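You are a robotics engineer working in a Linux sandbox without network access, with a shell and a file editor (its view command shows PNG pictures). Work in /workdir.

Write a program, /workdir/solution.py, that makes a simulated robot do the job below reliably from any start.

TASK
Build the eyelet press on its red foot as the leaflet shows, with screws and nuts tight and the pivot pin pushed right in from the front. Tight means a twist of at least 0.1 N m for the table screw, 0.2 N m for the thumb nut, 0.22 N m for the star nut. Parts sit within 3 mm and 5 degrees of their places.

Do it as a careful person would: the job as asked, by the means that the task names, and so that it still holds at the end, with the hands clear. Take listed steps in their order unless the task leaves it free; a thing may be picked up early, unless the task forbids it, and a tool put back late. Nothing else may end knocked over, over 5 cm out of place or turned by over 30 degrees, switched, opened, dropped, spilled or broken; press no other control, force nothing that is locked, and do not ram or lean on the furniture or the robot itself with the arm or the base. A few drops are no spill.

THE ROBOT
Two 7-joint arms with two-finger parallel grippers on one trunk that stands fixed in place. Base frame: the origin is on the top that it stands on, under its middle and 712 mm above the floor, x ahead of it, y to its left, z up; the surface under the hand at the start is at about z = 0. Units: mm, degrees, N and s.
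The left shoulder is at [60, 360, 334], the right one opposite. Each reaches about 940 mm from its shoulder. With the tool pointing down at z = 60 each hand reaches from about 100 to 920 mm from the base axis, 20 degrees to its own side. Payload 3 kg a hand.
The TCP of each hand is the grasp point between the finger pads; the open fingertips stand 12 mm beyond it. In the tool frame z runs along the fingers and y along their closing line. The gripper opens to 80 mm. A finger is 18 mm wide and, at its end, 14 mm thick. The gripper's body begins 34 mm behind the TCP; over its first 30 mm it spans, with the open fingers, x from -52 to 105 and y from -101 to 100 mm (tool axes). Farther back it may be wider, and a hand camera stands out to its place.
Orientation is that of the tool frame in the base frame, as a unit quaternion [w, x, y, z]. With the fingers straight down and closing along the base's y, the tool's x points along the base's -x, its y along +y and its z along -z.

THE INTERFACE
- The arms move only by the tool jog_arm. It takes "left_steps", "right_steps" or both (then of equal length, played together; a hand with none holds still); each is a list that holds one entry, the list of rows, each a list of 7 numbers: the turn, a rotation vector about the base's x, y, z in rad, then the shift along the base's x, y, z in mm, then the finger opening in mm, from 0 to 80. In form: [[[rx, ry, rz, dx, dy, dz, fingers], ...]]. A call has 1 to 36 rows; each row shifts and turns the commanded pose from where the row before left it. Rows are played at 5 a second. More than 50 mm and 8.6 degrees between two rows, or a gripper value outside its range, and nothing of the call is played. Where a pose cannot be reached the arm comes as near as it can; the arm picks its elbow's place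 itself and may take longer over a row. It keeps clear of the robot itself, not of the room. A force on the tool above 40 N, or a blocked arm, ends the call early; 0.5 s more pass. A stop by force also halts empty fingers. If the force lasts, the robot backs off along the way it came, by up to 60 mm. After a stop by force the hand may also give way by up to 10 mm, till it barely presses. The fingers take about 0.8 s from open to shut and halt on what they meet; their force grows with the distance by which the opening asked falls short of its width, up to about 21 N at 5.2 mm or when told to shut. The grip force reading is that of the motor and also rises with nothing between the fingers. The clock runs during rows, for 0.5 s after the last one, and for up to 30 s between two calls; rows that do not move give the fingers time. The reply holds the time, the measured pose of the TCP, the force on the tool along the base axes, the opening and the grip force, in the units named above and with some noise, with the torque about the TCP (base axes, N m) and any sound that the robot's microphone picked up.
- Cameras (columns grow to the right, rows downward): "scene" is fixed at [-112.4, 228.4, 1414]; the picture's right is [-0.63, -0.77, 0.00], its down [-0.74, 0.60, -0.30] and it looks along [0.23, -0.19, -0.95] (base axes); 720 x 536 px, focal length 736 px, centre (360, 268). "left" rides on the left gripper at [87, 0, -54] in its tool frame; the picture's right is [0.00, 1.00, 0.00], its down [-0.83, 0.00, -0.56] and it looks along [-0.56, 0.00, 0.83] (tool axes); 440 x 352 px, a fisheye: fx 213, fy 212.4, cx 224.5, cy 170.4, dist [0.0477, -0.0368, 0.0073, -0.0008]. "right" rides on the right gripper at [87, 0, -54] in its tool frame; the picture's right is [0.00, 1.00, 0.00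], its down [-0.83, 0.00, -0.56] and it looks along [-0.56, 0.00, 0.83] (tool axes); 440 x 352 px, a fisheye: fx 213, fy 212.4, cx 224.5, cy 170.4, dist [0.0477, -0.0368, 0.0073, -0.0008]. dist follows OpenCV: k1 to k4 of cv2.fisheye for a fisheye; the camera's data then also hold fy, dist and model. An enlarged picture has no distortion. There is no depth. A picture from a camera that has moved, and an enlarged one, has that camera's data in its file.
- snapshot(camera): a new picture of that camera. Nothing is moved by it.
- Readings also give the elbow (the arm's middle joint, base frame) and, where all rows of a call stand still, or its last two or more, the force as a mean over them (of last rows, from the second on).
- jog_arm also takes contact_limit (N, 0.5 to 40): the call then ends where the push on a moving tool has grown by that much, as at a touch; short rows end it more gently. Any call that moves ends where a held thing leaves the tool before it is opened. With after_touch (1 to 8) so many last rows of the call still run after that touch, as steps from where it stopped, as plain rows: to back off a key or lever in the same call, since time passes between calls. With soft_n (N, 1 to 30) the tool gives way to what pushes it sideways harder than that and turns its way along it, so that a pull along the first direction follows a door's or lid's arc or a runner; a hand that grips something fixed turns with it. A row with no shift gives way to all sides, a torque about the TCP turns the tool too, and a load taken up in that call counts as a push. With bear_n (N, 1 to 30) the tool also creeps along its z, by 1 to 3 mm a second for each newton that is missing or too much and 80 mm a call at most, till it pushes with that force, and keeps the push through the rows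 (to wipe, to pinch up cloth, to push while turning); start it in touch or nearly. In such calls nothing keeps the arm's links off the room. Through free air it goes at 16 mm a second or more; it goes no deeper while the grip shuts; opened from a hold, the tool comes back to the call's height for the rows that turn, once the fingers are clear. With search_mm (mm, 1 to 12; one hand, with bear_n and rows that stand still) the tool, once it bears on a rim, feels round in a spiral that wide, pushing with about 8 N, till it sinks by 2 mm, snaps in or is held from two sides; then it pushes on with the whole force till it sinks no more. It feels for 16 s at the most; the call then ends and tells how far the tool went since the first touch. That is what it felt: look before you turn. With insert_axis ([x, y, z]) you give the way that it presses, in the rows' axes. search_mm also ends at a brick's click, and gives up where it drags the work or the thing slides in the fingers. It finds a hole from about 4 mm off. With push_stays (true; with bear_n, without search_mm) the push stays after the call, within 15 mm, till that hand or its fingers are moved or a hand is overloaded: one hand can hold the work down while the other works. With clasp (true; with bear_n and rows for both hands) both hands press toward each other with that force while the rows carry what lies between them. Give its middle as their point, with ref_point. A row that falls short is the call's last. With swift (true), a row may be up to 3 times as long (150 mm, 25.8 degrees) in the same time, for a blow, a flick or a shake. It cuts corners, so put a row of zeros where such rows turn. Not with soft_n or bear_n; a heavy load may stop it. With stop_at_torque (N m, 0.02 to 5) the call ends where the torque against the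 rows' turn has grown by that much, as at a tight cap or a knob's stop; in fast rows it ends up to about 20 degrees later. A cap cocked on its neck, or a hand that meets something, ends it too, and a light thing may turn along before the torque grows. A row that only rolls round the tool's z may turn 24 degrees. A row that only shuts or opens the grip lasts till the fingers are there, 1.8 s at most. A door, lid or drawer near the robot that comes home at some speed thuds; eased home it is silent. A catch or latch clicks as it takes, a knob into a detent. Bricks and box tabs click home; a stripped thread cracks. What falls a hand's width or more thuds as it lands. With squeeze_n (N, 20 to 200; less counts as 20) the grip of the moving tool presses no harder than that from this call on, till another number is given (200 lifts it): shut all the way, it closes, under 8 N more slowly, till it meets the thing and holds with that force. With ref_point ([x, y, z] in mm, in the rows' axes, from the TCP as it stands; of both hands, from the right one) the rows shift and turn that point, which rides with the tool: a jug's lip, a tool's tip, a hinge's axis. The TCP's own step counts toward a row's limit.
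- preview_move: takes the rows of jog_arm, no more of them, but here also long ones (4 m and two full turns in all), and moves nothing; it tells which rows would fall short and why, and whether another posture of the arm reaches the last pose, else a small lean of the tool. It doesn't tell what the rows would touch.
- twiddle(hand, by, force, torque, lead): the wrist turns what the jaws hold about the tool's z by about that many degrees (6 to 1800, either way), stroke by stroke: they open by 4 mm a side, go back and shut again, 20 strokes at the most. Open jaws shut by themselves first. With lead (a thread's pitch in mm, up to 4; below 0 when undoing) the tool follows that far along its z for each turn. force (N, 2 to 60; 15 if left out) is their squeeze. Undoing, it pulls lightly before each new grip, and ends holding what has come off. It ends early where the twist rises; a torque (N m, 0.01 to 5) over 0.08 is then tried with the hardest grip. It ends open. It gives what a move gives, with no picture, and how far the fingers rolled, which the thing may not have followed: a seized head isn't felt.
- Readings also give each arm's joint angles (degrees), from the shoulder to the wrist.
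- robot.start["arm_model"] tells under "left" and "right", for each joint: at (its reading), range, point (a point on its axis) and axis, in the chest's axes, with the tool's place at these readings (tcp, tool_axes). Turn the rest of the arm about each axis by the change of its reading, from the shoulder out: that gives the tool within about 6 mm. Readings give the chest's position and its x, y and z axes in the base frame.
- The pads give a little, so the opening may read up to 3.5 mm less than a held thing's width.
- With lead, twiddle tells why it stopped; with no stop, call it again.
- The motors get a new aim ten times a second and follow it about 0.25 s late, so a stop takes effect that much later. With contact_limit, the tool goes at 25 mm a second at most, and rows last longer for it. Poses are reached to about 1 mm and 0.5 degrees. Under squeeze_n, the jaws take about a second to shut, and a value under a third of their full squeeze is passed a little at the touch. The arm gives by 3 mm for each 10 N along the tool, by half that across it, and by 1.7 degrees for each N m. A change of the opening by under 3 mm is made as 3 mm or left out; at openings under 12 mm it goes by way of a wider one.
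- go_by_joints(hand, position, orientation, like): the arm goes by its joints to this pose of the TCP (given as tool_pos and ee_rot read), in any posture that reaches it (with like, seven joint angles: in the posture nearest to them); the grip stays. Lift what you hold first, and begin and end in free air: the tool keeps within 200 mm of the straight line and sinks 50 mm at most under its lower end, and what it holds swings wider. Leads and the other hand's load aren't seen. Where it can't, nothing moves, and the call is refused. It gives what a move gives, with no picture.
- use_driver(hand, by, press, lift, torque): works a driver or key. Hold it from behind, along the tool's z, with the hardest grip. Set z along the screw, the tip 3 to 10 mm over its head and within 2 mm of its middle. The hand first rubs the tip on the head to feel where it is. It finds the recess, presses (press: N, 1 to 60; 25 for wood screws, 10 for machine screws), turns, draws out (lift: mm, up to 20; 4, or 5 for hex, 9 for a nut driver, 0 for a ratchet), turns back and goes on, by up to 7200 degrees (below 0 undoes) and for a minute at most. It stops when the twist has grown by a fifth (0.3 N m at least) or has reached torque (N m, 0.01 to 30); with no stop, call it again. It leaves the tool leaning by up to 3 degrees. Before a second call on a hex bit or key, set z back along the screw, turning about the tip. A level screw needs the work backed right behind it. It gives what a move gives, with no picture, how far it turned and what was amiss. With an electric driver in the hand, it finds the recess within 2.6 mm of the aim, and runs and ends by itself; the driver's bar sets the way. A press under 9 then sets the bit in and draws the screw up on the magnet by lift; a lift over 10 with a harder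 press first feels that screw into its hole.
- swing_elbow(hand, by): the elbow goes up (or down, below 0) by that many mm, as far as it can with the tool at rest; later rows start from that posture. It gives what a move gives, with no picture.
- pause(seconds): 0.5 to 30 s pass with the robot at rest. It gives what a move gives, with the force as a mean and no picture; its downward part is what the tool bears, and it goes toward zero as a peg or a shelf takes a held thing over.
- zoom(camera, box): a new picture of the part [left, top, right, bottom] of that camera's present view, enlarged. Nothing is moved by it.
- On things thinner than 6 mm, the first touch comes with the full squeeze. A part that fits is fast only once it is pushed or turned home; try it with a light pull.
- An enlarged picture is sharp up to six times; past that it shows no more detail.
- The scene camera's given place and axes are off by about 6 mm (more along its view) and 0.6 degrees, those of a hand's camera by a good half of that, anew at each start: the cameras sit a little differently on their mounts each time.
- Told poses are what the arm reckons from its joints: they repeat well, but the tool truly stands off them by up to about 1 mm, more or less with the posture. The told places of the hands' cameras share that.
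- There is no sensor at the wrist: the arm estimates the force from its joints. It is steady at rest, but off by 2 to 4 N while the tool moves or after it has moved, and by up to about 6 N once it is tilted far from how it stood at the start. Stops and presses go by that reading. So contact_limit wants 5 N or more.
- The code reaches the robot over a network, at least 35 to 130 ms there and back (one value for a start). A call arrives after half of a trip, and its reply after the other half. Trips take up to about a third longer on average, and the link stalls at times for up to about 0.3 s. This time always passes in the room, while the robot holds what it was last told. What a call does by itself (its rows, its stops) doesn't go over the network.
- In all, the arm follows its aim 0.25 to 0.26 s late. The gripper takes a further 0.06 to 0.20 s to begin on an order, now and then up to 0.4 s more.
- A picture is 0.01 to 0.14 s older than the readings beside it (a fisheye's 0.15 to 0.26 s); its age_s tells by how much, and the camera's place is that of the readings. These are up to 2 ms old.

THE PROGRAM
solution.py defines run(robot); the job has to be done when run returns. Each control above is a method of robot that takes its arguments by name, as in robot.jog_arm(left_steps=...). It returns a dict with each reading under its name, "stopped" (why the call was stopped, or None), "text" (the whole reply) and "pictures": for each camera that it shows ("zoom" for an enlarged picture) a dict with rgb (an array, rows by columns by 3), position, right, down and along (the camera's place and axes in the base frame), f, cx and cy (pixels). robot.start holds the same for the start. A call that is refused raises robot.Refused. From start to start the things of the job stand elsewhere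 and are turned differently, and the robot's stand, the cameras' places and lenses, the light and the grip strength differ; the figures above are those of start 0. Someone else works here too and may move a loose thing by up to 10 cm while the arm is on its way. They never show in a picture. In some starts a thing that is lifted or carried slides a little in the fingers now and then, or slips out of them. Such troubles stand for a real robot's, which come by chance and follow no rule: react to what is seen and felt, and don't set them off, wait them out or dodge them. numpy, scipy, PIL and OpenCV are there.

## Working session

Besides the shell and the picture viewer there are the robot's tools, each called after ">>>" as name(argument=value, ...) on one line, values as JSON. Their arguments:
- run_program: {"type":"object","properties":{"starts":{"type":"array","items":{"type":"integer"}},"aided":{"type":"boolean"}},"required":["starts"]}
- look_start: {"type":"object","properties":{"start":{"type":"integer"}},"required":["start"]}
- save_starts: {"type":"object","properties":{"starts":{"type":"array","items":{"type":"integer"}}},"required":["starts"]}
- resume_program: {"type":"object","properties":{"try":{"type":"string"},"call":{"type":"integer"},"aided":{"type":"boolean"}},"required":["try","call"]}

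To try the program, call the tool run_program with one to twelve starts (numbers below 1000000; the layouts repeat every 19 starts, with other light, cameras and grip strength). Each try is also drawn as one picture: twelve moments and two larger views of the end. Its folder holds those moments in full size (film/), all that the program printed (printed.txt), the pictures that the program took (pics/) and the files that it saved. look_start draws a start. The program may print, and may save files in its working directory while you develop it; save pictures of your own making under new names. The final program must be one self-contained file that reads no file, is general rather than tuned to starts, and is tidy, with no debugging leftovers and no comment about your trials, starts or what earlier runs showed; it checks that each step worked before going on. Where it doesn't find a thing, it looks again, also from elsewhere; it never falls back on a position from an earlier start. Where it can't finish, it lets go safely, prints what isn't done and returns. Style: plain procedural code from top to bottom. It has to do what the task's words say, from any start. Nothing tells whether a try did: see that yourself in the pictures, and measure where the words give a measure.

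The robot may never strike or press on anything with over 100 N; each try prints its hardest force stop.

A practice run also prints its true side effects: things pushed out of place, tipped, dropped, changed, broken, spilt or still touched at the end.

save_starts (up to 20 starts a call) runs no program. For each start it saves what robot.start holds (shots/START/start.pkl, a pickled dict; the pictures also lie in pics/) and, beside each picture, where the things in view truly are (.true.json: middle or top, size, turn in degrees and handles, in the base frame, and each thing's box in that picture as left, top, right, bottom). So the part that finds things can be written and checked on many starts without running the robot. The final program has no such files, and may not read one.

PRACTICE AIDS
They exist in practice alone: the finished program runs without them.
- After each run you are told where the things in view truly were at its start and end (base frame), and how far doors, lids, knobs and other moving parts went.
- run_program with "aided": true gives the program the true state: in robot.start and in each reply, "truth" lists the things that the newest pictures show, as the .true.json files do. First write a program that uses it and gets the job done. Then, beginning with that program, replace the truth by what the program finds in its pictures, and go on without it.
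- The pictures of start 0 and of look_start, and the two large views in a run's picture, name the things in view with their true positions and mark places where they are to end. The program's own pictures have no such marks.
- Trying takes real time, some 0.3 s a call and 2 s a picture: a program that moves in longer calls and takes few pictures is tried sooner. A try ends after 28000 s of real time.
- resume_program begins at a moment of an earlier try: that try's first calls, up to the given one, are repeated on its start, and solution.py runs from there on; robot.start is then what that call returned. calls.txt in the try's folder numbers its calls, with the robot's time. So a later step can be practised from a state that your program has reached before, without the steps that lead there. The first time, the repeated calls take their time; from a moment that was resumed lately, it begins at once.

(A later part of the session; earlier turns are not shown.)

>>> run_program(starts=[19,20,21,22,23,24,25,26,27,28,29,30], aided=true)

```text
start 19: the program ran to its end; ended at 12 s after 23 calls; force stops 0; side effects: none; picture: runs/015_start19/film.png
truly, at the start (base frame, mm): press table middle [210.0, 265.0, 4.0], turned 10.0 degrees; eyelet anvil middle [362.0, -200.0, 17.0], turned 131.0 degrees; edge guide middle [218.0, 109.0, 9.0], turned 87.0 degrees; spacer tube middle [340.0, 147.0, 30.0], turned 178.0 degrees; press arm middle [91.0, 177.0, 39.0], turned 126.0 degrees; clamp collar middle [397.0, 121.0, 4.0], turned -113.0 degrees; return spring middle [450.0, 143.0, 13.0], turned 111.0 degrees; press ram middle [413.0, -403.0, 52.0], turned -84.0 degrees; press lever middle [306.0, -518.0, 11.0], turned 23.0 degrees; pivot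 pin middle [317.0, -410.0, 20.0], turned -84.0 degrees; table screw middle [399.0, -258.0, 19.0], turned -84.0 degrees; table screw middle [403.0, -301.0, 19.0], turned -84.0 degrees; thumb nut middle [187.0, -267.0, 8.0], turned -87.0 degrees; star nut middle [186.0, -352.0, 8.0], turned -65.0 degrees; desk fan plug middle [685.0, 130.0, 160.0], turned -90.0 degrees; desk fan vanes middle [414.0, 344.0, 265.0], turned to 0.0 degrees (shut 0.0, open 180.0)
truly, at the end (base frame, mm): press table middle [210.0, 265.0, 4.0], turned 10.0 degrees; eyelet anvil middle [362.0, -200.0, 17.0], turned 131.0 degrees; edge guide middle [218.0, 109.0, 9.0], turned 87.0 degrees; spacer tube middle [340.0, 147.0, 30.0], turned 178.0 degrees; press arm middle [91.0, 177.0, 39.0], turned 126.0 degrees; clamp collar middle [397.0, 121.0, 4.0], turned -113.0 degrees; return spring middle [450.0, 143.0, 13.0], turned 111.0 degrees; press ram middle [413.0, -403.0, 52.0], turned -84.0 degrees; press lever middle [306.0, -518.0, 11.0], turned 23.0 degrees; pivot pin middle [317.0, -410.0, 20.0], turned -84.0 degrees; table screw middle [399.0, -258.0, 19.0], turned -84.0 degrees; table screw middle [403.0, -301.0, 19.0], turned -84.0 degrees; thumb nut middle [187.0, -267.0, 8.0], turned -87.0 degrees; star nut middle [186.0, -352.0, 8.0], turned -65.0 degrees
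truly, parts that move: desk fan vanes turns from 0 (shut) to 180 (open) degrees: 0 at the start, 0 to 0 on the way, 0 at the end
gj left [145.41 678.76 540.  ] [145.1 678.7 539.6] like [-70.76 -38.83  -2.68 123.87  -1.69  94.93 -43.  ] got [-67.9, -38.8, -4.6, 123.8, -2.7, 95.1, -41.6] sim 3.2 real 1.9 None []
gj right [ 145.41 -678.76  540.  ] [ 145.  -679.   540.2] like [-70.76 -38.83  -2.68 123.87  -1.69  94.93 -43.  ] got [-68.1, -39.1, -4.5, 124.0, -2.7, 94.7, -41.7] sim 2.8 real 1.8 None []

start 20: the program ran to its end; ended at 13 s after 24 calls; force stops 0; side effects: none; picture: runs/015_start20/film.png
truly, at the start (base frame, mm): press table middle [182.0, 279.0, 4.0], turned 168.0 degrees; eyelet anvil middle [299.0, -261.0, 25.0], turned -23.0 degrees; edge guide middle [135.0, 164.0, 9.0], turned 122.0 degrees; spacer tube middle [544.0, 240.0, 30.0], turned -148.0 degrees; press arm middle [370.0, 187.0, 39.0], turned -69.0 degrees; clamp collar middle [261.0, 365.0, 4.0], turned 90.0 degrees; return spring middle [281.0, 177.0, 13.0], turned -3.0 degrees; press ram middle [396.0, -317.0, 52.0], turned -90.0 degrees; press lever middle [522.0, -330.0, 11.0], turned -156.0 degrees; pivot pin middle [300.0, -314.0, 20.0], turned -90.0 degrees; table screw middle [396.0, -172.0, 19.0], turned -90.0 degrees; table screw middle [396.0, -215.0, 19.0], turned -90.0 degrees; thumb nut middle [156.0, -116.0, 8.0], turned -33.0 degrees; star nut middle [218.0, -268.0, 8.0], turned -53.0 degrees; desk fan vanes middle [414.0, 444.0, 265.0], turned to 0.0 degrees (shut 0.0, open 180.0); desk fan plug middle [685.0, 230.0, 160.0], turned -90.0 degrees
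truly, at the end (base frame, mm): press table middle [182.0, 279.0, 4.0], turned 168.0 degrees; eyelet anvil middle [299.0, -261.0, 25.0], turned -23.0 degrees; edge guide middle [135.0, 164.0, 9.0], turned 122.0 degrees; spacer tube middle [544.0, 240.0, 30.0], turned -148.0 degrees; press arm middle [370.0, 187.0, 39.0], turned -69.0 degrees; clamp collar middle [261.0, 365.0, 4.0], turned 90.0 degrees; return spring middle [281.0, 177.0, 13.0], turned -3.0 degrees; press ram middle [396.0, -317.0, 52.0], turned -90.0 degrees; press lever middle [522.0, -330.0, 11.0], turned -156.0 degrees; pivot pin middle [300.0, -314.0, 20.0], turned -90.0 degrees; table screw middle [396.0, -172.0, 19.0], turned -90.0 degrees; table screw middle [396.0, -215.0, 19.0], turned -90.0 degrees; thumb nut middle [156.0, -116.0, 8.0], turned -33.0 degrees; star nut middle [218.0, -268.0, 8.0], turned -53.0 degrees
truly, parts that move: desk fan vanes turns from 0 (shut) to 180 (open) degrees: 0 at the start, 0 to 0 on the way, 0 at the end
gj left [145.41 678.76 540.  ] [144.9 678.6 539.7] like [-70.76 -38.83  -2.68 123.87  -1.69  94.93 -43.  ] got [-67.8, -39.2, -4.6, 124.1, -2.9, 94.7, -41.7] sim 2.8 real 1.8 None [('head pan, tilt', [7.2, 63.1])]
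gj right [ 145.41 -678.76  540.  ] [ 144.6 -679.2  540. ] like [-70.76 -38.83  -2.68 123.87  -1.69  94.93 -43.  ] got [-68.0, -39.0, -4.5, 123.9, -2.9, 94.9, -41.7] sim 3.3 real 2.0 None [('head pan, tilt', [7.2, 63.1])]

start 21: the program ran to its end; ended at 12 s after 24 calls; force stops 0; side effects: none; picture: runs/015_start21/film.png
truly, at the start (base frame, mm): press table middle [32.0, 171.0, 4.0], turned 75.0 degrees; eyelet anvil middle [236.0, -392.0, 17.0], turned 49.0 degrees; edge guide middle [279.0, 117.0, 9.0], turned 91.0 degrees; spacer tube middle [246.0, 242.0, 30.0], turned 84.0 degrees; press arm middle [362.0, 179.0, 39.0], turned 1.0 degrees; clamp collar middle [202.0, 181.0, 4.0], turned -177.0 degrees; return spring middle [176.0, 242.0, 13.0], turned -123.0 degrees; press ram middle [395.0, -369.0, 52.0], turned -90.0 degrees; press lever middle [366.0, -469.0, 11.0], turned 35.0 degrees; pivot pin middle [299.0, -366.0, 20.0], turned -90.0 degrees; table screw middle [395.0, -224.0, 19.0], turned -90.0 degrees; table screw middle [395.0, -267.0, 19.0], turned -90.0 degrees; thumb nut middle [195.0, -198.0, 8.0], turned -66.0 degrees; star nut middle [101.0, -214.0, 8.0], turned 10.0 degrees; desk fan plug middle [685.0, 180.0, 160.0], turned -90.0 degrees; desk fan vanes middle [414.0, 394.0, 265.0], turned to 0.0 degrees (shut 0.0, open 180.0)
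truly, at the end (base frame, mm): press table middle [32.0, 171.0, 4.0], turned 75.0 degrees; eyelet anvil middle [236.0, -392.0, 17.0], turned 49.0 degrees; edge guide middle [279.0, 117.0, 9.0], turned 91.0 degrees; spacer tube middle [246.0, 242.0, 30.0], turned 84.0 degrees; press arm middle [362.0, 179.0, 39.0], turned 1.0 degrees; clamp collar middle [202.0, 181.0, 4.0], turned -177.0 degrees; return spring middle [176.0, 242.0, 13.0], turned -123.0 degrees; press ram middle [395.0, -369.0, 52.0], turned -90.0 degrees; press lever middle [366.0, -469.0, 11.0], turned 35.0 degrees; pivot pin middle [299.0, -366.0, 20.0], turned -90.0 degrees; table screw middle [395.0, -224.0, 19.0], turned -90.0 degrees; table screw middle [395.0, -267.0, 19.0], turned -90.0 degrees; thumb nut middle [195.0, -198.0, 8.0], turned -66.0 degrees; star nut middle [101.0, -214.0, 8.0], turned 10.0 degrees
truly, parts that move: desk fan vanes turns from 0 (shut) to 180 (open) degrees: 0 at the start, 0 to 0 on the way, 0 at the end
gj left [145.41 678.76 540.  ] [144.8 678.7 540.2] like [-70.76 -38.83  -2.68 123.87  -1.69  94.93 -43.  ] got [-67.8, -39.2, -4.6, 124.0, -2.9, 94.8, -41.8] sim 2.8 real 1.5 None []
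gj right [ 145.41 -678.76  540.  ] [ 145.5 -678.5  539.7] like [-70.76 -38.83  -2.68 123.87  -1.69  94.93 -43.  ] got [-68.0, -38.9, -4.5, 123.8, -2.6, 95.1, -41.7] sim 3.1 real 1.9 None []

start 22: the program ran to its end; ended at 12 s after 24 calls; force stops 0; side effects: none; picture: runs/015_start22/film.png
truly, at the start (base frame, mm): press table middle [217.0, 315.0, 4.0], turned 147.0 degrees; eyelet anvil middle [328.0, -356.0, 25.0], turned 76.0 degrees; edge guide middle [293.0, 124.0, 9.0], turned 8.0 degrees; spacer tube middle [304.0, 203.0, 30.0], turned 13.0 degrees; press arm middle [416.0, 160.0, 39.0], turned -96.0 degrees; clamp collar middle [352.0, 128.0, 4.0], turned -33.0 degrees; return spring middle [167.0, 212.0, 13.0], turned -138.0 degrees; press ram middle [413.0, -399.0, 52.0], turned -81.0 degrees; press lever middle [422.0, -111.0, 11.0], turned -101.0 degrees; pivot pin middle [318.0, -412.0, 20.0], turned -81.0 degrees; table screw middle [389.0, -256.0, 19.0], turned -81.0 degrees; table screw middle [396.0, -299.0, 19.0], turned -81.0 degrees; thumb nut middle [161.0, -224.0, 8.0], turned -70.0 degrees; star nut middle [170.0, -286.0, 8.0], turned -115.0 degrees; desk fan plug middle [685.0, 180.0, 160.0], turned -90.0 degrees; desk fan vanes middle [414.0, 394.0, 265.0], turned to 0.0 degrees (shut 0.0, open 180.0)
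truly, at the end (base frame, mm): press table middle [217.0, 315.0, 4.0], turned 147.0 degrees; eyelet anvil middle [328.0, -356.0, 25.0], turned 76.0 degrees; edge guide middle [293.0, 124.0, 9.0], turned 8.0 degrees; spacer tube middle [304.0, 203.0, 30.0], turned 13.0 degrees; press arm middle [416.0, 160.0, 39.0], turned -96.0 degrees; clamp collar middle [352.0, 128.0, 4.0], turned -33.0 degrees; return spring middle [167.0, 212.0, 13.0], turned -138.0 degrees; press ram middle [413.0, -399.0, 52.0], turned -81.0 degrees; press lever middle [422.0, -111.0, 11.0], turned -101.0 degrees; pivot pin middle [318.0, -412.0, 20.0], turned -81.0 degrees; table screw middle [389.0, -256.0, 19.0], turned -81.0 degrees; table screw middle [396.0, -299.0, 19.0], turned -81.0 degrees; thumb nut middle [161.0, -224.0, 8.0], turned -70.0 degrees; star nut middle [170.0, -286.0, 8.0], turned -115.0 degrees
truly, parts that move: desk fan vanes turns from 0 (shut) to 180 (open) degrees: 0 at the start, 0 to 0 on the way, 0 at the end
gj left [145.41 678.76 540.  ] [145.  678.5 539.3] like [-70.76 -38.83  -2.68 123.87  -1.69  94.93 -43.  ] got [-67.8, -39.0, -4.6, 124.0, -2.8, 94.9, -41.6] sim 3.0 real 1.6 None []
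gj right [ 145.41 -678.76  540.  ] [ 145.3 -678.8  539.7] like [-70.76 -38.83  -2.68 123.87  -1.69  94.93 -43.  ] got [-67.8, -38.9, -4.7, 123.8, -2.6, 95.0, -41.8] sim 2.9 real 1.7 None []

start 23: the program ran to its end; ended at 14 s after 24 calls; force stops 0; side effects: none; picture: runs/015_start23/film.png
truly, at the start (base frame, mm): press table middle [275.0, 195.0, 4.0], turned -60.0 degrees; eyelet anvil middle [207.0, -313.0, 17.0], turned 180.0 degrees; edge guide middle [178.0, 242.0, 9.0], turned 80.0 degrees; spacer tube middle [84.0, 202.0, 30.0], turned -122.0 degrees; press arm middle [409.0, 183.0, 39.0], turned -88.0 degrees; clamp collar middle [232.0, 330.0, 4.0], turned 92.0 degrees; return spring middle [265.0, 425.0, 13.0], turned -92.0 degrees; press ram middle [389.0, -269.0, 52.0], turned -89.0 degrees; press lever middle [403.0, -412.0, 11.0], turned 173.0 degrees; pivot pin middle [292.0, -268.0, 20.0], turned -89.0 degrees; table screw middle [387.0, -124.0, 19.0], turned -89.0 degrees; table screw middle [387.0, -167.0, 19.0], turned -89.0 degrees; thumb nut middle [166.0, -115.0, 8.0], turned -59.0 degrees; star nut middle [161.0, -180.0, 8.0], turned -79.0 degrees; desk fan vanes middle [414.0, 444.0, 265.0], turned to 0.0 degrees (shut 0.0, open 180.0); leaflet middle [573.0, -43.0, 133.0], turned -88.0 degrees
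truly, at the end (base frame, mm): press table middle [275.0, 195.0, 4.0], turned -60.0 degrees; eyelet anvil middle [207.0, -313.0, 17.0], turned 180.0 degrees; edge guide middle [178.0, 242.0, 9.0], turned 80.0 degrees; spacer tube middle [84.0, 202.0, 30.0], turned -122.0 degrees; press arm middle [409.0, 183.0, 39.0], turned -88.0 degrees; clamp collar middle [232.0, 330.0, 4.0], turned 92.0 degrees; return spring middle [265.0, 425.0, 13.0], turned -92.0 degrees; press ram middle [389.0, -269.0, 52.0], turned -89.0 degrees; press lever middle [403.0, -412.0, 11.0], turned 173.0 degrees; pivot pin middle [292.0, -268.0, 20.0], turned -89.0 degrees; table screw middle [387.0, -124.0, 19.0], turned -89.0 degrees; table screw middle [387.0, -167.0, 19.0], turned -89.0 degrees; thumb nut middle [166.0, -115.0, 8.0], turned -59.0 degrees; star nut middle [161.0, -180.0, 8.0], turned -79.0 degrees
truly, parts that move: desk fan vanes turns from 0 (shut) to 180 (open) degrees: 0 at the start, 0 to 0 on the way, 0 at the end
gj left [145.41 678.76 540.  ] [145.3 679.1 540.2] like [-70.76 -38.83  -2.68 123.87  -1.69  94.93 -43.  ] got [-67.9, -38.9, -4.5, 123.8, -2.9, 95.1, -41.5] sim 2.7 real 1.5 None [('head pan, tilt', [-3.9, 67.3])]
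gj right [ 145.41 -678.76  540.  ] [ 144.7 -678.6  540.1] like [-70.76 -38.83  -2.68 123.87  -1.69  94.93 -43.  ] got [-67.9, -38.9, -4.5, 123.8, -2.8, 95.1, -41.6] sim 3.4 real 2.5 None [('head pan, tilt', [-3.9, 67.3])]

start 24: the program ran to its end; ended at 13 s after 24 calls; force stops 0; side effects: none; picture: runs/015_start24/film.png
truly, at the start (base frame, mm): press table middle [133.0, 80.0, 4.0], turned -38.0 degrees; eyelet anvil middle [163.0, -253.0, 17.0], turned 130.0 degrees; edge guide middle [264.0, 71.0, 9.0], turned -4.0 degrees; spacer tube middle [360.0, 115.0, 30.0], turned -166.0 degrees; press arm middle [281.0, 250.0, 39.0], turned -88.0 degrees; clamp collar middle [160.0, 268.0, 4.0], turned -99.0 degrees; return spring middle [217.0, 253.0, 13.0], turned 66.0 degrees; press ram middle [408.0, -413.0, 52.0], turned -93.0 degrees; press lever middle [406.0, -141.0, 11.0], turned 92.0 degrees; pivot pin middle [312.0, -405.0, 20.0], turned -93.0 degrees; table screw middle [416.0, -269.0, 19.0], turned -93.0 degrees; table screw middle [414.0, -312.0, 19.0], turned -93.0 degrees; thumb nut middle [228.0, -227.0, 8.0], turned 34.0 degrees; star nut middle [224.0, -362.0, 8.0], turned -82.0 degrees; desk fan plug middle [685.0, 130.0, 160.0], turned -90.0 degrees; desk fan vanes middle [414.0, 344.0, 265.0], turned to 0.0 degrees (shut 0.0, open 180.0)
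truly, at the end (base frame, mm): press table middle [133.0, 80.0, 4.0], turned -38.0 degrees; eyelet anvil middle [163.0, -253.0, 17.0], turned 130.0 degrees; edge guide middle [264.0, 71.0, 9.0], turned -4.0 degrees; spacer tube middle [360.0, 115.0, 30.0], turned -166.0 degrees; press arm middle [281.0, 250.0, 39.0], turned -88.0 degrees; clamp collar middle [160.0, 268.0, 4.0], turned -99.0 degrees; return spring middle [217.0, 253.0, 13.0], turned 66.0 degrees; press ram middle [408.0, -413.0, 52.0], turned -93.0 degrees; press lever middle [406.0, -141.0, 11.0], turned 92.0 degrees; pivot pin middle [312.0, -405.0, 20.0], turned -93.0 degrees; table screw middle [416.0, -269.0, 19.0], turned -93.0 degrees; table screw middle [414.0, -312.0, 19.0], turned -93.0 degrees; thumb nut middle [228.0, -227.0, 8.0], turned 34.0 degrees; star nut middle [224.0, -362.0, 8.0], turned -82.0 degrees
truly, parts that move: desk fan vanes turns from 0 (shut) to 180 (open) degrees: 0 at the start, 0 to 0 on the way, 0 at the end
gj left [145.41 678.76 540.  ] [145.3 678.8 540.3] like [-70.76 -38.83  -2.68 123.87  -1.69  94.93 -43.  ] got [-67.7, -39.0, -4.6, 123.9, -3.1, 94.9, -41.8] sim 3.2 real 1.9 None []
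gj right [ 145.41 -678.76  540.  ] [ 145.2 -678.8  540. ] like [-70.76 -38.83  -2.68 123.87  -1.69  94.93 -43.  ] got [-67.8, -38.9, -4.6, 123.7, -2.9, 95.2, -41.5] sim 2.6 real 1.9 None []

start 25: the program ran to its end; ended at 12 s after 24 calls; force stops 0; side effects: none; picture: runs/015_start25/film.png
truly, at the start (base frame, mm): press table middle [309.0, 84.0, 4.0], turned 77.0 degrees; eyelet anvil middle [410.0, -15.0, 17.0], turned -176.0 degrees; edge guide middle [198.0, 146.0, 9.0], turned 161.0 degrees; spacer tube middle [202.0, 237.0, 30.0], turned 58.0 degrees; press arm middle [407.0, 96.0, 39.0], turned -89.0 degrees; clamp collar middle [261.0, 303.0, 4.0], turned -40.0 degrees; return spring middle [101.0, 88.0, 13.0], turned 22.0 degrees; press ram middle [400.0, -409.0, 52.0], turned -98.0 degrees; press lever middle [362.0, -308.0, 20.0], turned -98.0 degrees; pivot pin middle [306.0, -393.0, 20.0], turned -98.0 degrees; table screw middle [421.0, -266.0, 19.0], turned -98.0 degrees; table screw middle [415.0, -308.0, 19.0], turned -98.0 degrees; thumb nut middle [209.0, -236.0, 8.0], turned -127.0 degrees; star nut middle [105.0, -210.0, 8.0], turned -113.0 degrees; desk fan plug middle [685.0, 130.0, 160.0], turned -90.0 degrees; leaflet middle [579.0, -125.0, 133.0], turned -93.0 degrees
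truly, at the end (base frame, mm): press table middle [309.0, 84.0, 4.0], turned 77.0 degrees; eyelet anvil middle [410.0, -15.0, 17.0], turned -176.0 degrees; edge guide middle [198.0, 146.0, 9.0], turned 161.0 degrees; spacer tube middle [202.0, 237.0, 30.0], turned 58.0 degrees; press arm middle [407.0, 96.0, 39.0], turned -89.0 degrees; clamp collar middle [261.0, 303.0, 4.0], turned -40.0 degrees; return spring middle [101.0, 88.0, 13.0], turned 22.0 degrees; press ram middle [400.0, -409.0, 52.0], turned -98.0 degrees; press lever middle [362.0, -308.0, 20.0], turned -98.0 degrees; pivot pin middle [306.0, -393.0, 20.0], turned -98.0 degrees; table screw middle [421.0, -266.0, 19.0], turned -98.0 degrees; table screw middle [415.0, -308.0, 19.0], turned -98.0 degrees; thumb nut middle [209.0, -236.0, 8.0], turned -127.0 degrees; star nut middle [105.0, -210.0, 8.0], turned -113.0 degrees
truly, parts that move: desk fan vanes turns from 0 (shut) to 180 (open) degrees: 0 at the start, 0 to 0 on the way, 0 at the end
gj left [145.41 678.76 540.  ] [145.3 679.1 539.9] like [-70.76 -38.83  -2.68 123.87  -1.69  94.93 -43.  ] got [-67.8, -39.0, -4.5, 124.0, -3.0, 94.8, -41.5] sim 3.3 real 2.0 None []
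gj right [ 145.41 -678.76  540.  ] [ 144.8 -678.6  540.3] like [-70.76 -38.83  -2.68 123.87  -1.69  94.93 -43.  ] got [-67.7, -39.1, -4.8, 123.9, -2.8, 94.9, -41.7] sim 2.7 real 2.0 None []

start 26: the program ran to its end; ended at 12 s after 20 calls; force stops 0; side effects: none; picture: runs/015_start26/film.png
truly, at the start (base frame, mm): press table middle [306.0, 123.0, 4.0], turned -97.0 degrees; eyelet anvil middle [437.0, -103.0, 17.0], turned 62.0 degrees; edge guide middle [462.0, 155.0, 9.0], turned -172.0 degrees; spacer tube middle [151.0, 104.0, 30.0], turned 9.0 degrees; press arm middle [385.0, 107.0, 39.0], turned 101.0 degrees; clamp collar middle [217.0, 121.0, 4.0], turned -144.0 degrees; return spring middle [185.0, 238.0, 13.0], turned 52.0 degrees; press ram middle [422.0, -403.0, 52.0], turned -85.0 degrees; press lever middle [454.0, -466.0, 11.0], turned 8.0 degrees; pivot pin middle [326.0, -409.0, 20.0], turned -85.0 degrees; table screw middle [409.0, -259.0, 19.0], turned -85.0 degrees; table screw middle [413.0, -301.0, 19.0], turned -85.0 degrees; thumb nut middle [109.0, -228.0, 8.0], turned -93.0 degrees; star nut middle [218.0, -350.0, 8.0], turned -94.0 degrees; desk fan plug middle [685.0, 130.0, 160.0], turned -90.0 degrees; desk fan vanes middle [414.0, 344.0, 265.0], turned to 0.0 degrees (shut 0.0, open 180.0)
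truly, at the end (base frame, mm): press table middle [306.0, 123.0, 4.0], turned -97.0 degrees; eyelet anvil middle [437.0, -103.0, 17.0], turned 62.0 degrees; edge guide middle [462.0, 155.0, 9.0], turned -172.0 degrees; spacer tube middle [151.0, 104.0, 30.0], turned 9.0 degrees; press arm middle [385.0, 107.0, 39.0], turned 101.0 degrees; clamp collar middle [217.0, 121.0, 4.0], turned -144.0 degrees; return spring middle [185.0, 238.0, 13.0], turned 52.0 degrees; press ram middle [422.0, -403.0, 52.0], turned -85.0 degrees; press lever middle [454.0, -466.0, 11.0], turned 8.0 degrees; pivot pin middle [326.0, -409.0, 20.0], turned -85.0 degrees; table screw middle [409.0, -259.0, 19.0], turned -85.0 degrees; table screw middle [413.0, -301.0, 19.0], turned -85.0 degrees; thumb nut middle [109.0, -228.0, 8.0], turned -93.0 degrees; star nut middle [218.0, -350.0, 8.0], turned -94.0 degrees
truly, parts that move: desk fan vanes turns from 0 (shut) to 180 (open) degrees: 0 at the start, 0 to 0 on the way, 0 at the end
gj left [145.41 678.76 540.  ] [145.  678.3 539.7] like [-70.76 -38.83  -2.68 123.87  -1.69  94.93 -43.  ] got [-67.9, -39.0, -4.5, 123.9, -2.8, 95.0, -41.6] sim 2.8 real 1.6 None []
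gj right [ 145.41 -678.76  540.  ] [ 144.8 -678.4  539.9] like [-70.76 -38.83  -2.68 123.87  -1.69  94.93 -43.  ] got [-67.9, -38.9, -4.6, 123.8, -2.8, 95.1, -41.9] sim 2.8 real 2.2 None []

start 27: the program ran to its end; ended at 12 s after 21 calls; force stops 0; side effects: none; picture: runs/015_start27/film.png
truly, at the start (base frame, mm): press table middle [310.0, 91.0, 4.0], turned -88.0 degrees; eyelet anvil middle [283.0, -328.0, 25.0], turned -100.0 degrees; edge guide middle [84.0, 234.0, 9.0], turned -166.0 degrees; spacer tube middle [120.0, 71.0, 30.0], turned 157.0 degrees; press arm middle [437.0, 140.0, 39.0], turned 179.0 degrees; clamp collar middle [152.0, 130.0, 4.0], turned 36.0 degrees; return spring middle [234.0, 88.0, 13.0], turned 89.0 degrees; press ram middle [410.0, -387.0, 52.0], turned -84.0 degrees; press lever middle [359.0, -507.0, 11.0], turned -6.0 degrees; pivot pin middle [314.0, -394.0, 20.0], turned -84.0 degrees; table screw middle [394.0, -243.0, 19.0], turned -84.0 degrees; table screw middle [399.0, -285.0, 19.0], turned -84.0 degrees; thumb nut middle [204.0, -245.0, 8.0], turned -73.0 degrees; star nut middle [114.0, -251.0, 8.0], turned 114.0 degrees; desk fan plug middle [685.0, 130.0, 160.0], turned -90.0 degrees; leaflet middle [561.0, -178.0, 133.0], turned -92.0 degrees
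truly, at the end (base frame, mm): press table middle [310.0, 91.0, 4.0], turned -88.0 degrees; eyelet anvil middle [283.0, -328.0, 25.0], turned -100.0 degrees; edge guide middle [84.0, 234.0, 9.0], turned -166.0 degrees; spacer tube middle [120.0, 71.0, 30.0], turned 157.0 degrees; press arm middle [437.0, 140.0, 39.0], turned 179.0 degrees; clamp collar middle [152.0, 130.0, 4.0], turned 36.0 degrees; return spring middle [234.0, 88.0, 13.0], turned 89.0 degrees; press ram middle [410.0, -387.0, 52.0], turned -84.0 degrees; press lever middle [359.0, -507.0, 11.0], turned -6.0 degrees; pivot pin middle [314.0, -394.0, 20.0], turned -84.0 degrees; table screw middle [394.0, -243.0, 19.0], turned -84.0 degrees; table screw middle [399.0, -285.0, 19.0], turned -84.0 degrees; thumb nut middle [204.0, -245.0, 8.0], turned -73.0 degrees
truly, parts that move: desk fan vanes turns from 0 (shut) to 180 (open) degrees: 0 at the start, 0 to 0 on the way, 0 at the end
gj left [145.41 678.76 540.  ] [144.8 678.5 539.7] like [-70.76 -38.83  -2.68 123.87  -1.69  94.93 -43.  ] got [-67.7, -39.1, -4.7, 123.9, -2.8, 94.9, -41.7] sim 3.6 real 2.0 None []
gj right [ 145.41 -678.76  540.  ] [ 144.7 -678.9  540.3] like [-70.76 -38.83  -2.68 123.87  -1.69  94.93 -43.  ] got [-67.9, -38.9, -4.6, 123.8, -2.6, 95.1, -41.8] sim 2.5 real 1.9 None []

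start 28: the program ran to its end; ended at 13 s after 24 calls; force stops 0; side effects: none; picture: runs/015_start28/film.png
truly, at the start (base frame, mm): press table middle [288.0, 126.0, 4.0], turned 21.0 degrees; eyelet anvil middle [140.0, -246.0, 17.0], turned 98.0 degrees; edge guide middle [175.0, 153.0, 9.0], turned -6.0 degrees; spacer tube middle [177.0, 234.0, 30.0], turned 12.0 degrees; press arm middle [503.0, 208.0, 39.0], turned 7.0 degrees; clamp collar middle [269.0, 357.0, 4.0], turned 65.0 degrees; return spring middle [116.0, 155.0, 13.0], turned 40.0 degrees; press ram middle [413.0, -321.0, 52.0], turned -81.0 degrees; press lever middle [308.0, -458.0, 11.0], turned -1.0 degrees; pivot pin middle [318.0, -335.0, 20.0], turned -81.0 degrees; table screw middle [389.0, -178.0, 19.0], turned -81.0 degrees; table screw middle [396.0, -221.0, 19.0], turned -81.0 degrees; thumb nut middle [159.0, -183.0, 8.0], turned 108.0 degrees; star nut middle [181.0, -307.0, 8.0], turned -74.0 degrees; desk fan plug middle [685.0, 180.0, 160.0], turned -90.0 degrees; desk fan vanes middle [414.0, 393.0, 265.0], turned to 0.0 degrees (shut 0.0, open 180.0)
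truly, at the end (base frame, mm): press table middle [288.0, 126.0, 4.0], turned 21.0 degrees; eyelet anvil middle [140.0, -246.0, 17.0], turned 98.0 degrees; edge guide middle [175.0, 153.0, 9.0], turned -6.0 degrees; spacer tube middle [177.0, 234.0, 30.0], turned 12.0 degrees; press arm middle [503.0, 208.0, 39.0], turned 7.0 degrees; clamp collar middle [269.0, 357.0, 4.0], turned 65.0 degrees; press ram middle [413.0, -321.0, 52.0], turned -81.0 degrees; press lever middle [308.0, -458.0, 11.0], turned -1.0 degrees; pivot pin middle [318.0, -335.0, 20.0], turned -81.0 degrees; table screw middle [389.0, -178.0, 19.0], turned -81.0 degrees; table screw middle [396.0, -221.0, 19.0], turned -81.0 degrees; thumb nut middle [159.0, -183.0, 8.0], turned 108.0 degrees; star nut middle [181.0, -307.0, 8.0], turned -74.0 degrees
truly, parts that move: desk fan vanes turns from 0 (shut) to 180 (open) degrees: 0 at the start, 0 to 0 on the way, 0 at the end
gj left [145.41 678.76 540.  ] [144.8 678.7 539.8] like [-70.76 -38.83  -2.68 123.87  -1.69  94.93 -43.  ] got [-68.0, -39.1, -4.6, 124.0, -2.6, 94.8, -41.8] sim 3.1 real 2.0 None []
gj right [ 145.41 -678.76  540.  ] [ 144.4 -678.6  540. ] like [-70.76 -38.83  -2.68 123.87  -1.69  94.93 -43.  ] got [-67.8, -39.0, -4.8, 123.9, -2.8, 95.0, -41.9] sim 3.0 real 2.4 None []

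start 29: the program ran to its end; ended at 13 s after 21 calls; force stops 0; side effects: none; picture: runs/015_start29/film.png
truly, at the start (base frame, mm): press table middle [274.0, 164.0, 4.0], turned -12.0 degrees; eyelet anvil middle [246.0, -388.0, 17.0], turned -93.0 degrees; edge guide middle [85.0, 208.0, 9.0], turned 176.0 degrees; spacer tube middle [520.0, 257.0, 30.0], turned -174.0 degrees; press arm middle [418.0, 186.0, 39.0], turned -88.0 degrees; clamp collar middle [227.0, 251.0, 4.0], turned 116.0 degrees; return spring middle [188.0, 167.0, 13.0], turned -95.0 degrees; press ram middle [390.0, -288.0, 52.0], turned -97.0 degrees; press lever middle [533.0, -342.0, 11.0], turned 172.0 degrees; pivot pin middle [295.0, -274.0, 20.0], turned -97.0 degrees; table screw middle [408.0, -144.0, 19.0], turned -97.0 degrees; table screw middle [403.0, -187.0, 19.0], turned -97.0 degrees; thumb nut middle [117.0, -54.0, 8.0], turned -81.0 degrees; star nut middle [203.0, -278.0, 8.0], turned -41.0 degrees; desk fan vanes middle [414.0, 443.0, 265.0], turned to 0.0 degrees (shut 0.0, open 180.0); desk fan plug middle [685.0, 230.0, 160.0], turned -90.0 degrees
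truly, at the end (base frame, mm): press table middle [274.0, 164.0, 4.0], turned -12.0 degrees; eyelet anvil middle [246.0, -388.0, 17.0], turned -93.0 degrees; edge guide middle [85.0, 208.0, 9.0], turned 176.0 degrees; spacer tube middle [520.0, 257.0, 30.0], turned -174.0 degrees; press arm middle [418.0, 186.0, 39.0], turned -88.0 degrees; clamp collar middle [227.0, 251.0, 4.0], turned 116.0 degrees; return spring middle [188.0, 167.0, 13.0], turned -95.0 degrees; press ram middle [390.0, -288.0, 52.0], turned -97.0 degrees; press lever middle [533.0, -342.0, 11.0], turned 172.0 degrees; pivot pin middle [295.0, -274.0, 20.0], turned -97.0 degrees; table screw middle [408.0, -144.0, 19.0], turned -97.0 degrees; table screw middle [403.0, -187.0, 19.0], turned -97.0 degrees; thumb nut middle [117.0, -54.0, 8.0], turned -81.0 degrees; star nut middle [203.0, -278.0, 8.0], turned -41.0 degrees
truly, parts that move: desk fan vanes turns from 0 (shut) to 180 (open) degrees: 0 at the start, 0 to 0 on the way, 0 at the end
gj left [145.41 678.76 540.  ] [144.8 679.2 539.8] like [-70.76 -38.83  -2.68 123.87  -1.69  94.93 -43.  ] got [-67.9, -39.0, -4.6, 123.9, -2.8, 94.9, -41.6] sim 2.8 real 1.8 None []
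gj right [ 145.41 -678.76  540.  ] [ 145.2 -678.3  540. ] like [-70.76 -38.83  -2.68 123.87  -1.69  94.93 -43.  ] got [-68.0, -39.1, -4.5, 124.0, -2.8, 94.9, -42.1] sim 3.4 real 2.2 None []

start 30: the program ran to its end; ended at 13 s after 20 calls; force stops 0; side effects: none; picture: runs/015_start30/film.png
truly, at the start (base frame, mm): press table middle [287.0, 182.0, 4.0], turned -87.0 degrees; eyelet anvil middle [551.0, -283.0, 17.0], turned -38.0 degrees; edge guide middle [201.0, 175.0, 9.0], turned -29.0 degrees; spacer tube middle [256.0, 319.0, 30.0], turned -69.0 degrees; press arm middle [392.0, 214.0, 39.0], turned -85.0 degrees; clamp collar middle [240.0, 389.0, 4.0], turned 60.0 degrees; return spring middle [193.0, 249.0, 13.0], turned -69.0 degrees; press ram middle [400.0, -306.0, 52.0], turned -99.0 degrees; press lever middle [408.0, -406.0, 11.0], turned -32.0 degrees; pivot pin middle [306.0, -290.0, 20.0], turned -99.0 degrees; table screw middle [422.0, -163.0, 19.0], turned -99.0 degrees; table screw middle [415.0, -206.0, 19.0], turned -99.0 degrees; thumb nut middle [222.0, -148.0, 8.0], turned -99.0 degrees; star nut middle [226.0, -226.0, 8.0], turned -92.0 degrees; desk fan vanes middle [414.0, 444.0, 265.0], turned to 0.0 degrees (shut 0.0, open 180.0); desk fan middle [455.0, 451.0, 200.0], turned -80.0 degrees
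truly, at the end (base frame, mm): press table middle [287.0, 182.0, 4.0], turned -87.0 degrees; eyelet anvil middle [551.0, -283.0, 17.0], turned -38.0 degrees; edge guide middle [201.0, 175.0, 9.0], turned -29.0 degrees; spacer tube middle [256.0, 319.0, 30.0], turned -69.0 degrees; press arm middle [392.0, 214.0, 39.0], turned -85.0 degrees; clamp collar middle [240.0, 389.0, 4.0], turned 60.0 degrees; return spring middle [193.0, 249.0, 13.0], turned -69.0 degrees; press ram middle [400.0, -306.0, 52.0], turned -99.0 degrees; press lever middle [408.0, -406.0, 11.0], turned -32.0 degrees; pivot pin middle [306.0, -290.0, 20.0], turned -99.0 degrees; table screw middle [422.0, -163.0, 19.0], turned -99.0 degrees; table screw middle [415.0, -206.0, 19.0], turned -99.0 degrees; thumb nut middle [222.0, -148.0, 8.0], turned -99.0 degrees; star nut middle [226.0, -226.0, 8.0], turned -92.0 degrees
truly, parts that move: desk fan vanes turns from 0 (shut) to 180 (open) degrees: 0 at the start, 0 to 0 on the way, 0 at the end
gj left [145.41 678.76 540.  ] [145.2 679.2 540. ] like [-70.76 -38.83  -2.68 123.87  -1.69  94.93 -43.  ] got [-68.0, -38.8, -4.5, 123.7, -2.7, 95.1, -41.8] sim 2.6 real 1.6 None []
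gj right [ 145.41 -678.76  540.  ] [ 145.2 -679.1  540.1] like [-70.76 -38.83  -2.68 123.87  -1.69  94.93 -43.  ] got [-67.9, -38.9, -4.5, 123.9, -3.0, 94.9, -41.8] sim 3.3 real 2.2 None []
```

```bash
ls /workdir/runs; df -h /workdir | tail -1; du -sh /workdir/runs
```

```text
002_start0
003_start0
004_start0
005_start0
006_start0
007_start0
008_start0
009_start0
010_start0
011_start0
012_start0
013_start0
014_start0
015_start19
015_start20
015_start21
015_start22
015_start23
015_start24
015_start25
015_start26
015_start27
015_start28
015_start29
015_start30
/dev/vda        252G  2.2G   79G   3% /
656M	/workdir/runs
```

```bash
cd /workdir; ls; ls dev tmp runs | head -100; wc -l dev/*.py
```

```text
dev
mont.py
pics
runs
shots
solution.py
start0
tmp
dev:
e1.py
e2.py
e3.py
e4.py
e5.py
e6.py
e7.py
fit.py
geo.py
kin.py
mod.py
off.py
parts.py
showshots.py
xlib.py
y.py

runs:
002_start0
003_start0
004_start0
005_start0
006_start0
007_start0
008_start0
009_start0
010_start0
011_start0
012_start0
013_start0
014_start0
015_start19
015_start20
015_start21
015_start22
015_start23
015_start24
015_start25
015_start26
015_start27
015_start28
015_start29
015_start30

tmp:
a.png
all.pkl
b.png
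cal0.pkl
cal1.pkl
cal2.pkl
h.py
m0.png
m1.png
m2.png
t.py
   28 dev/e1.py
   33 dev/e2.py
   38 dev/e3.py
   29 dev/e4.py
   16 dev/e5.py
   13 dev/e6.py
   14 dev/e7.py
   89 dev/fit.py
   26 dev/geo.py
   80 dev/kin.py
   57 dev/mod.py
   58 dev/off.py
   32 dev/parts.py
   10 dev/showshots.py
   75 dev/xlib.py
   44 dev/y.py
  642 total
```

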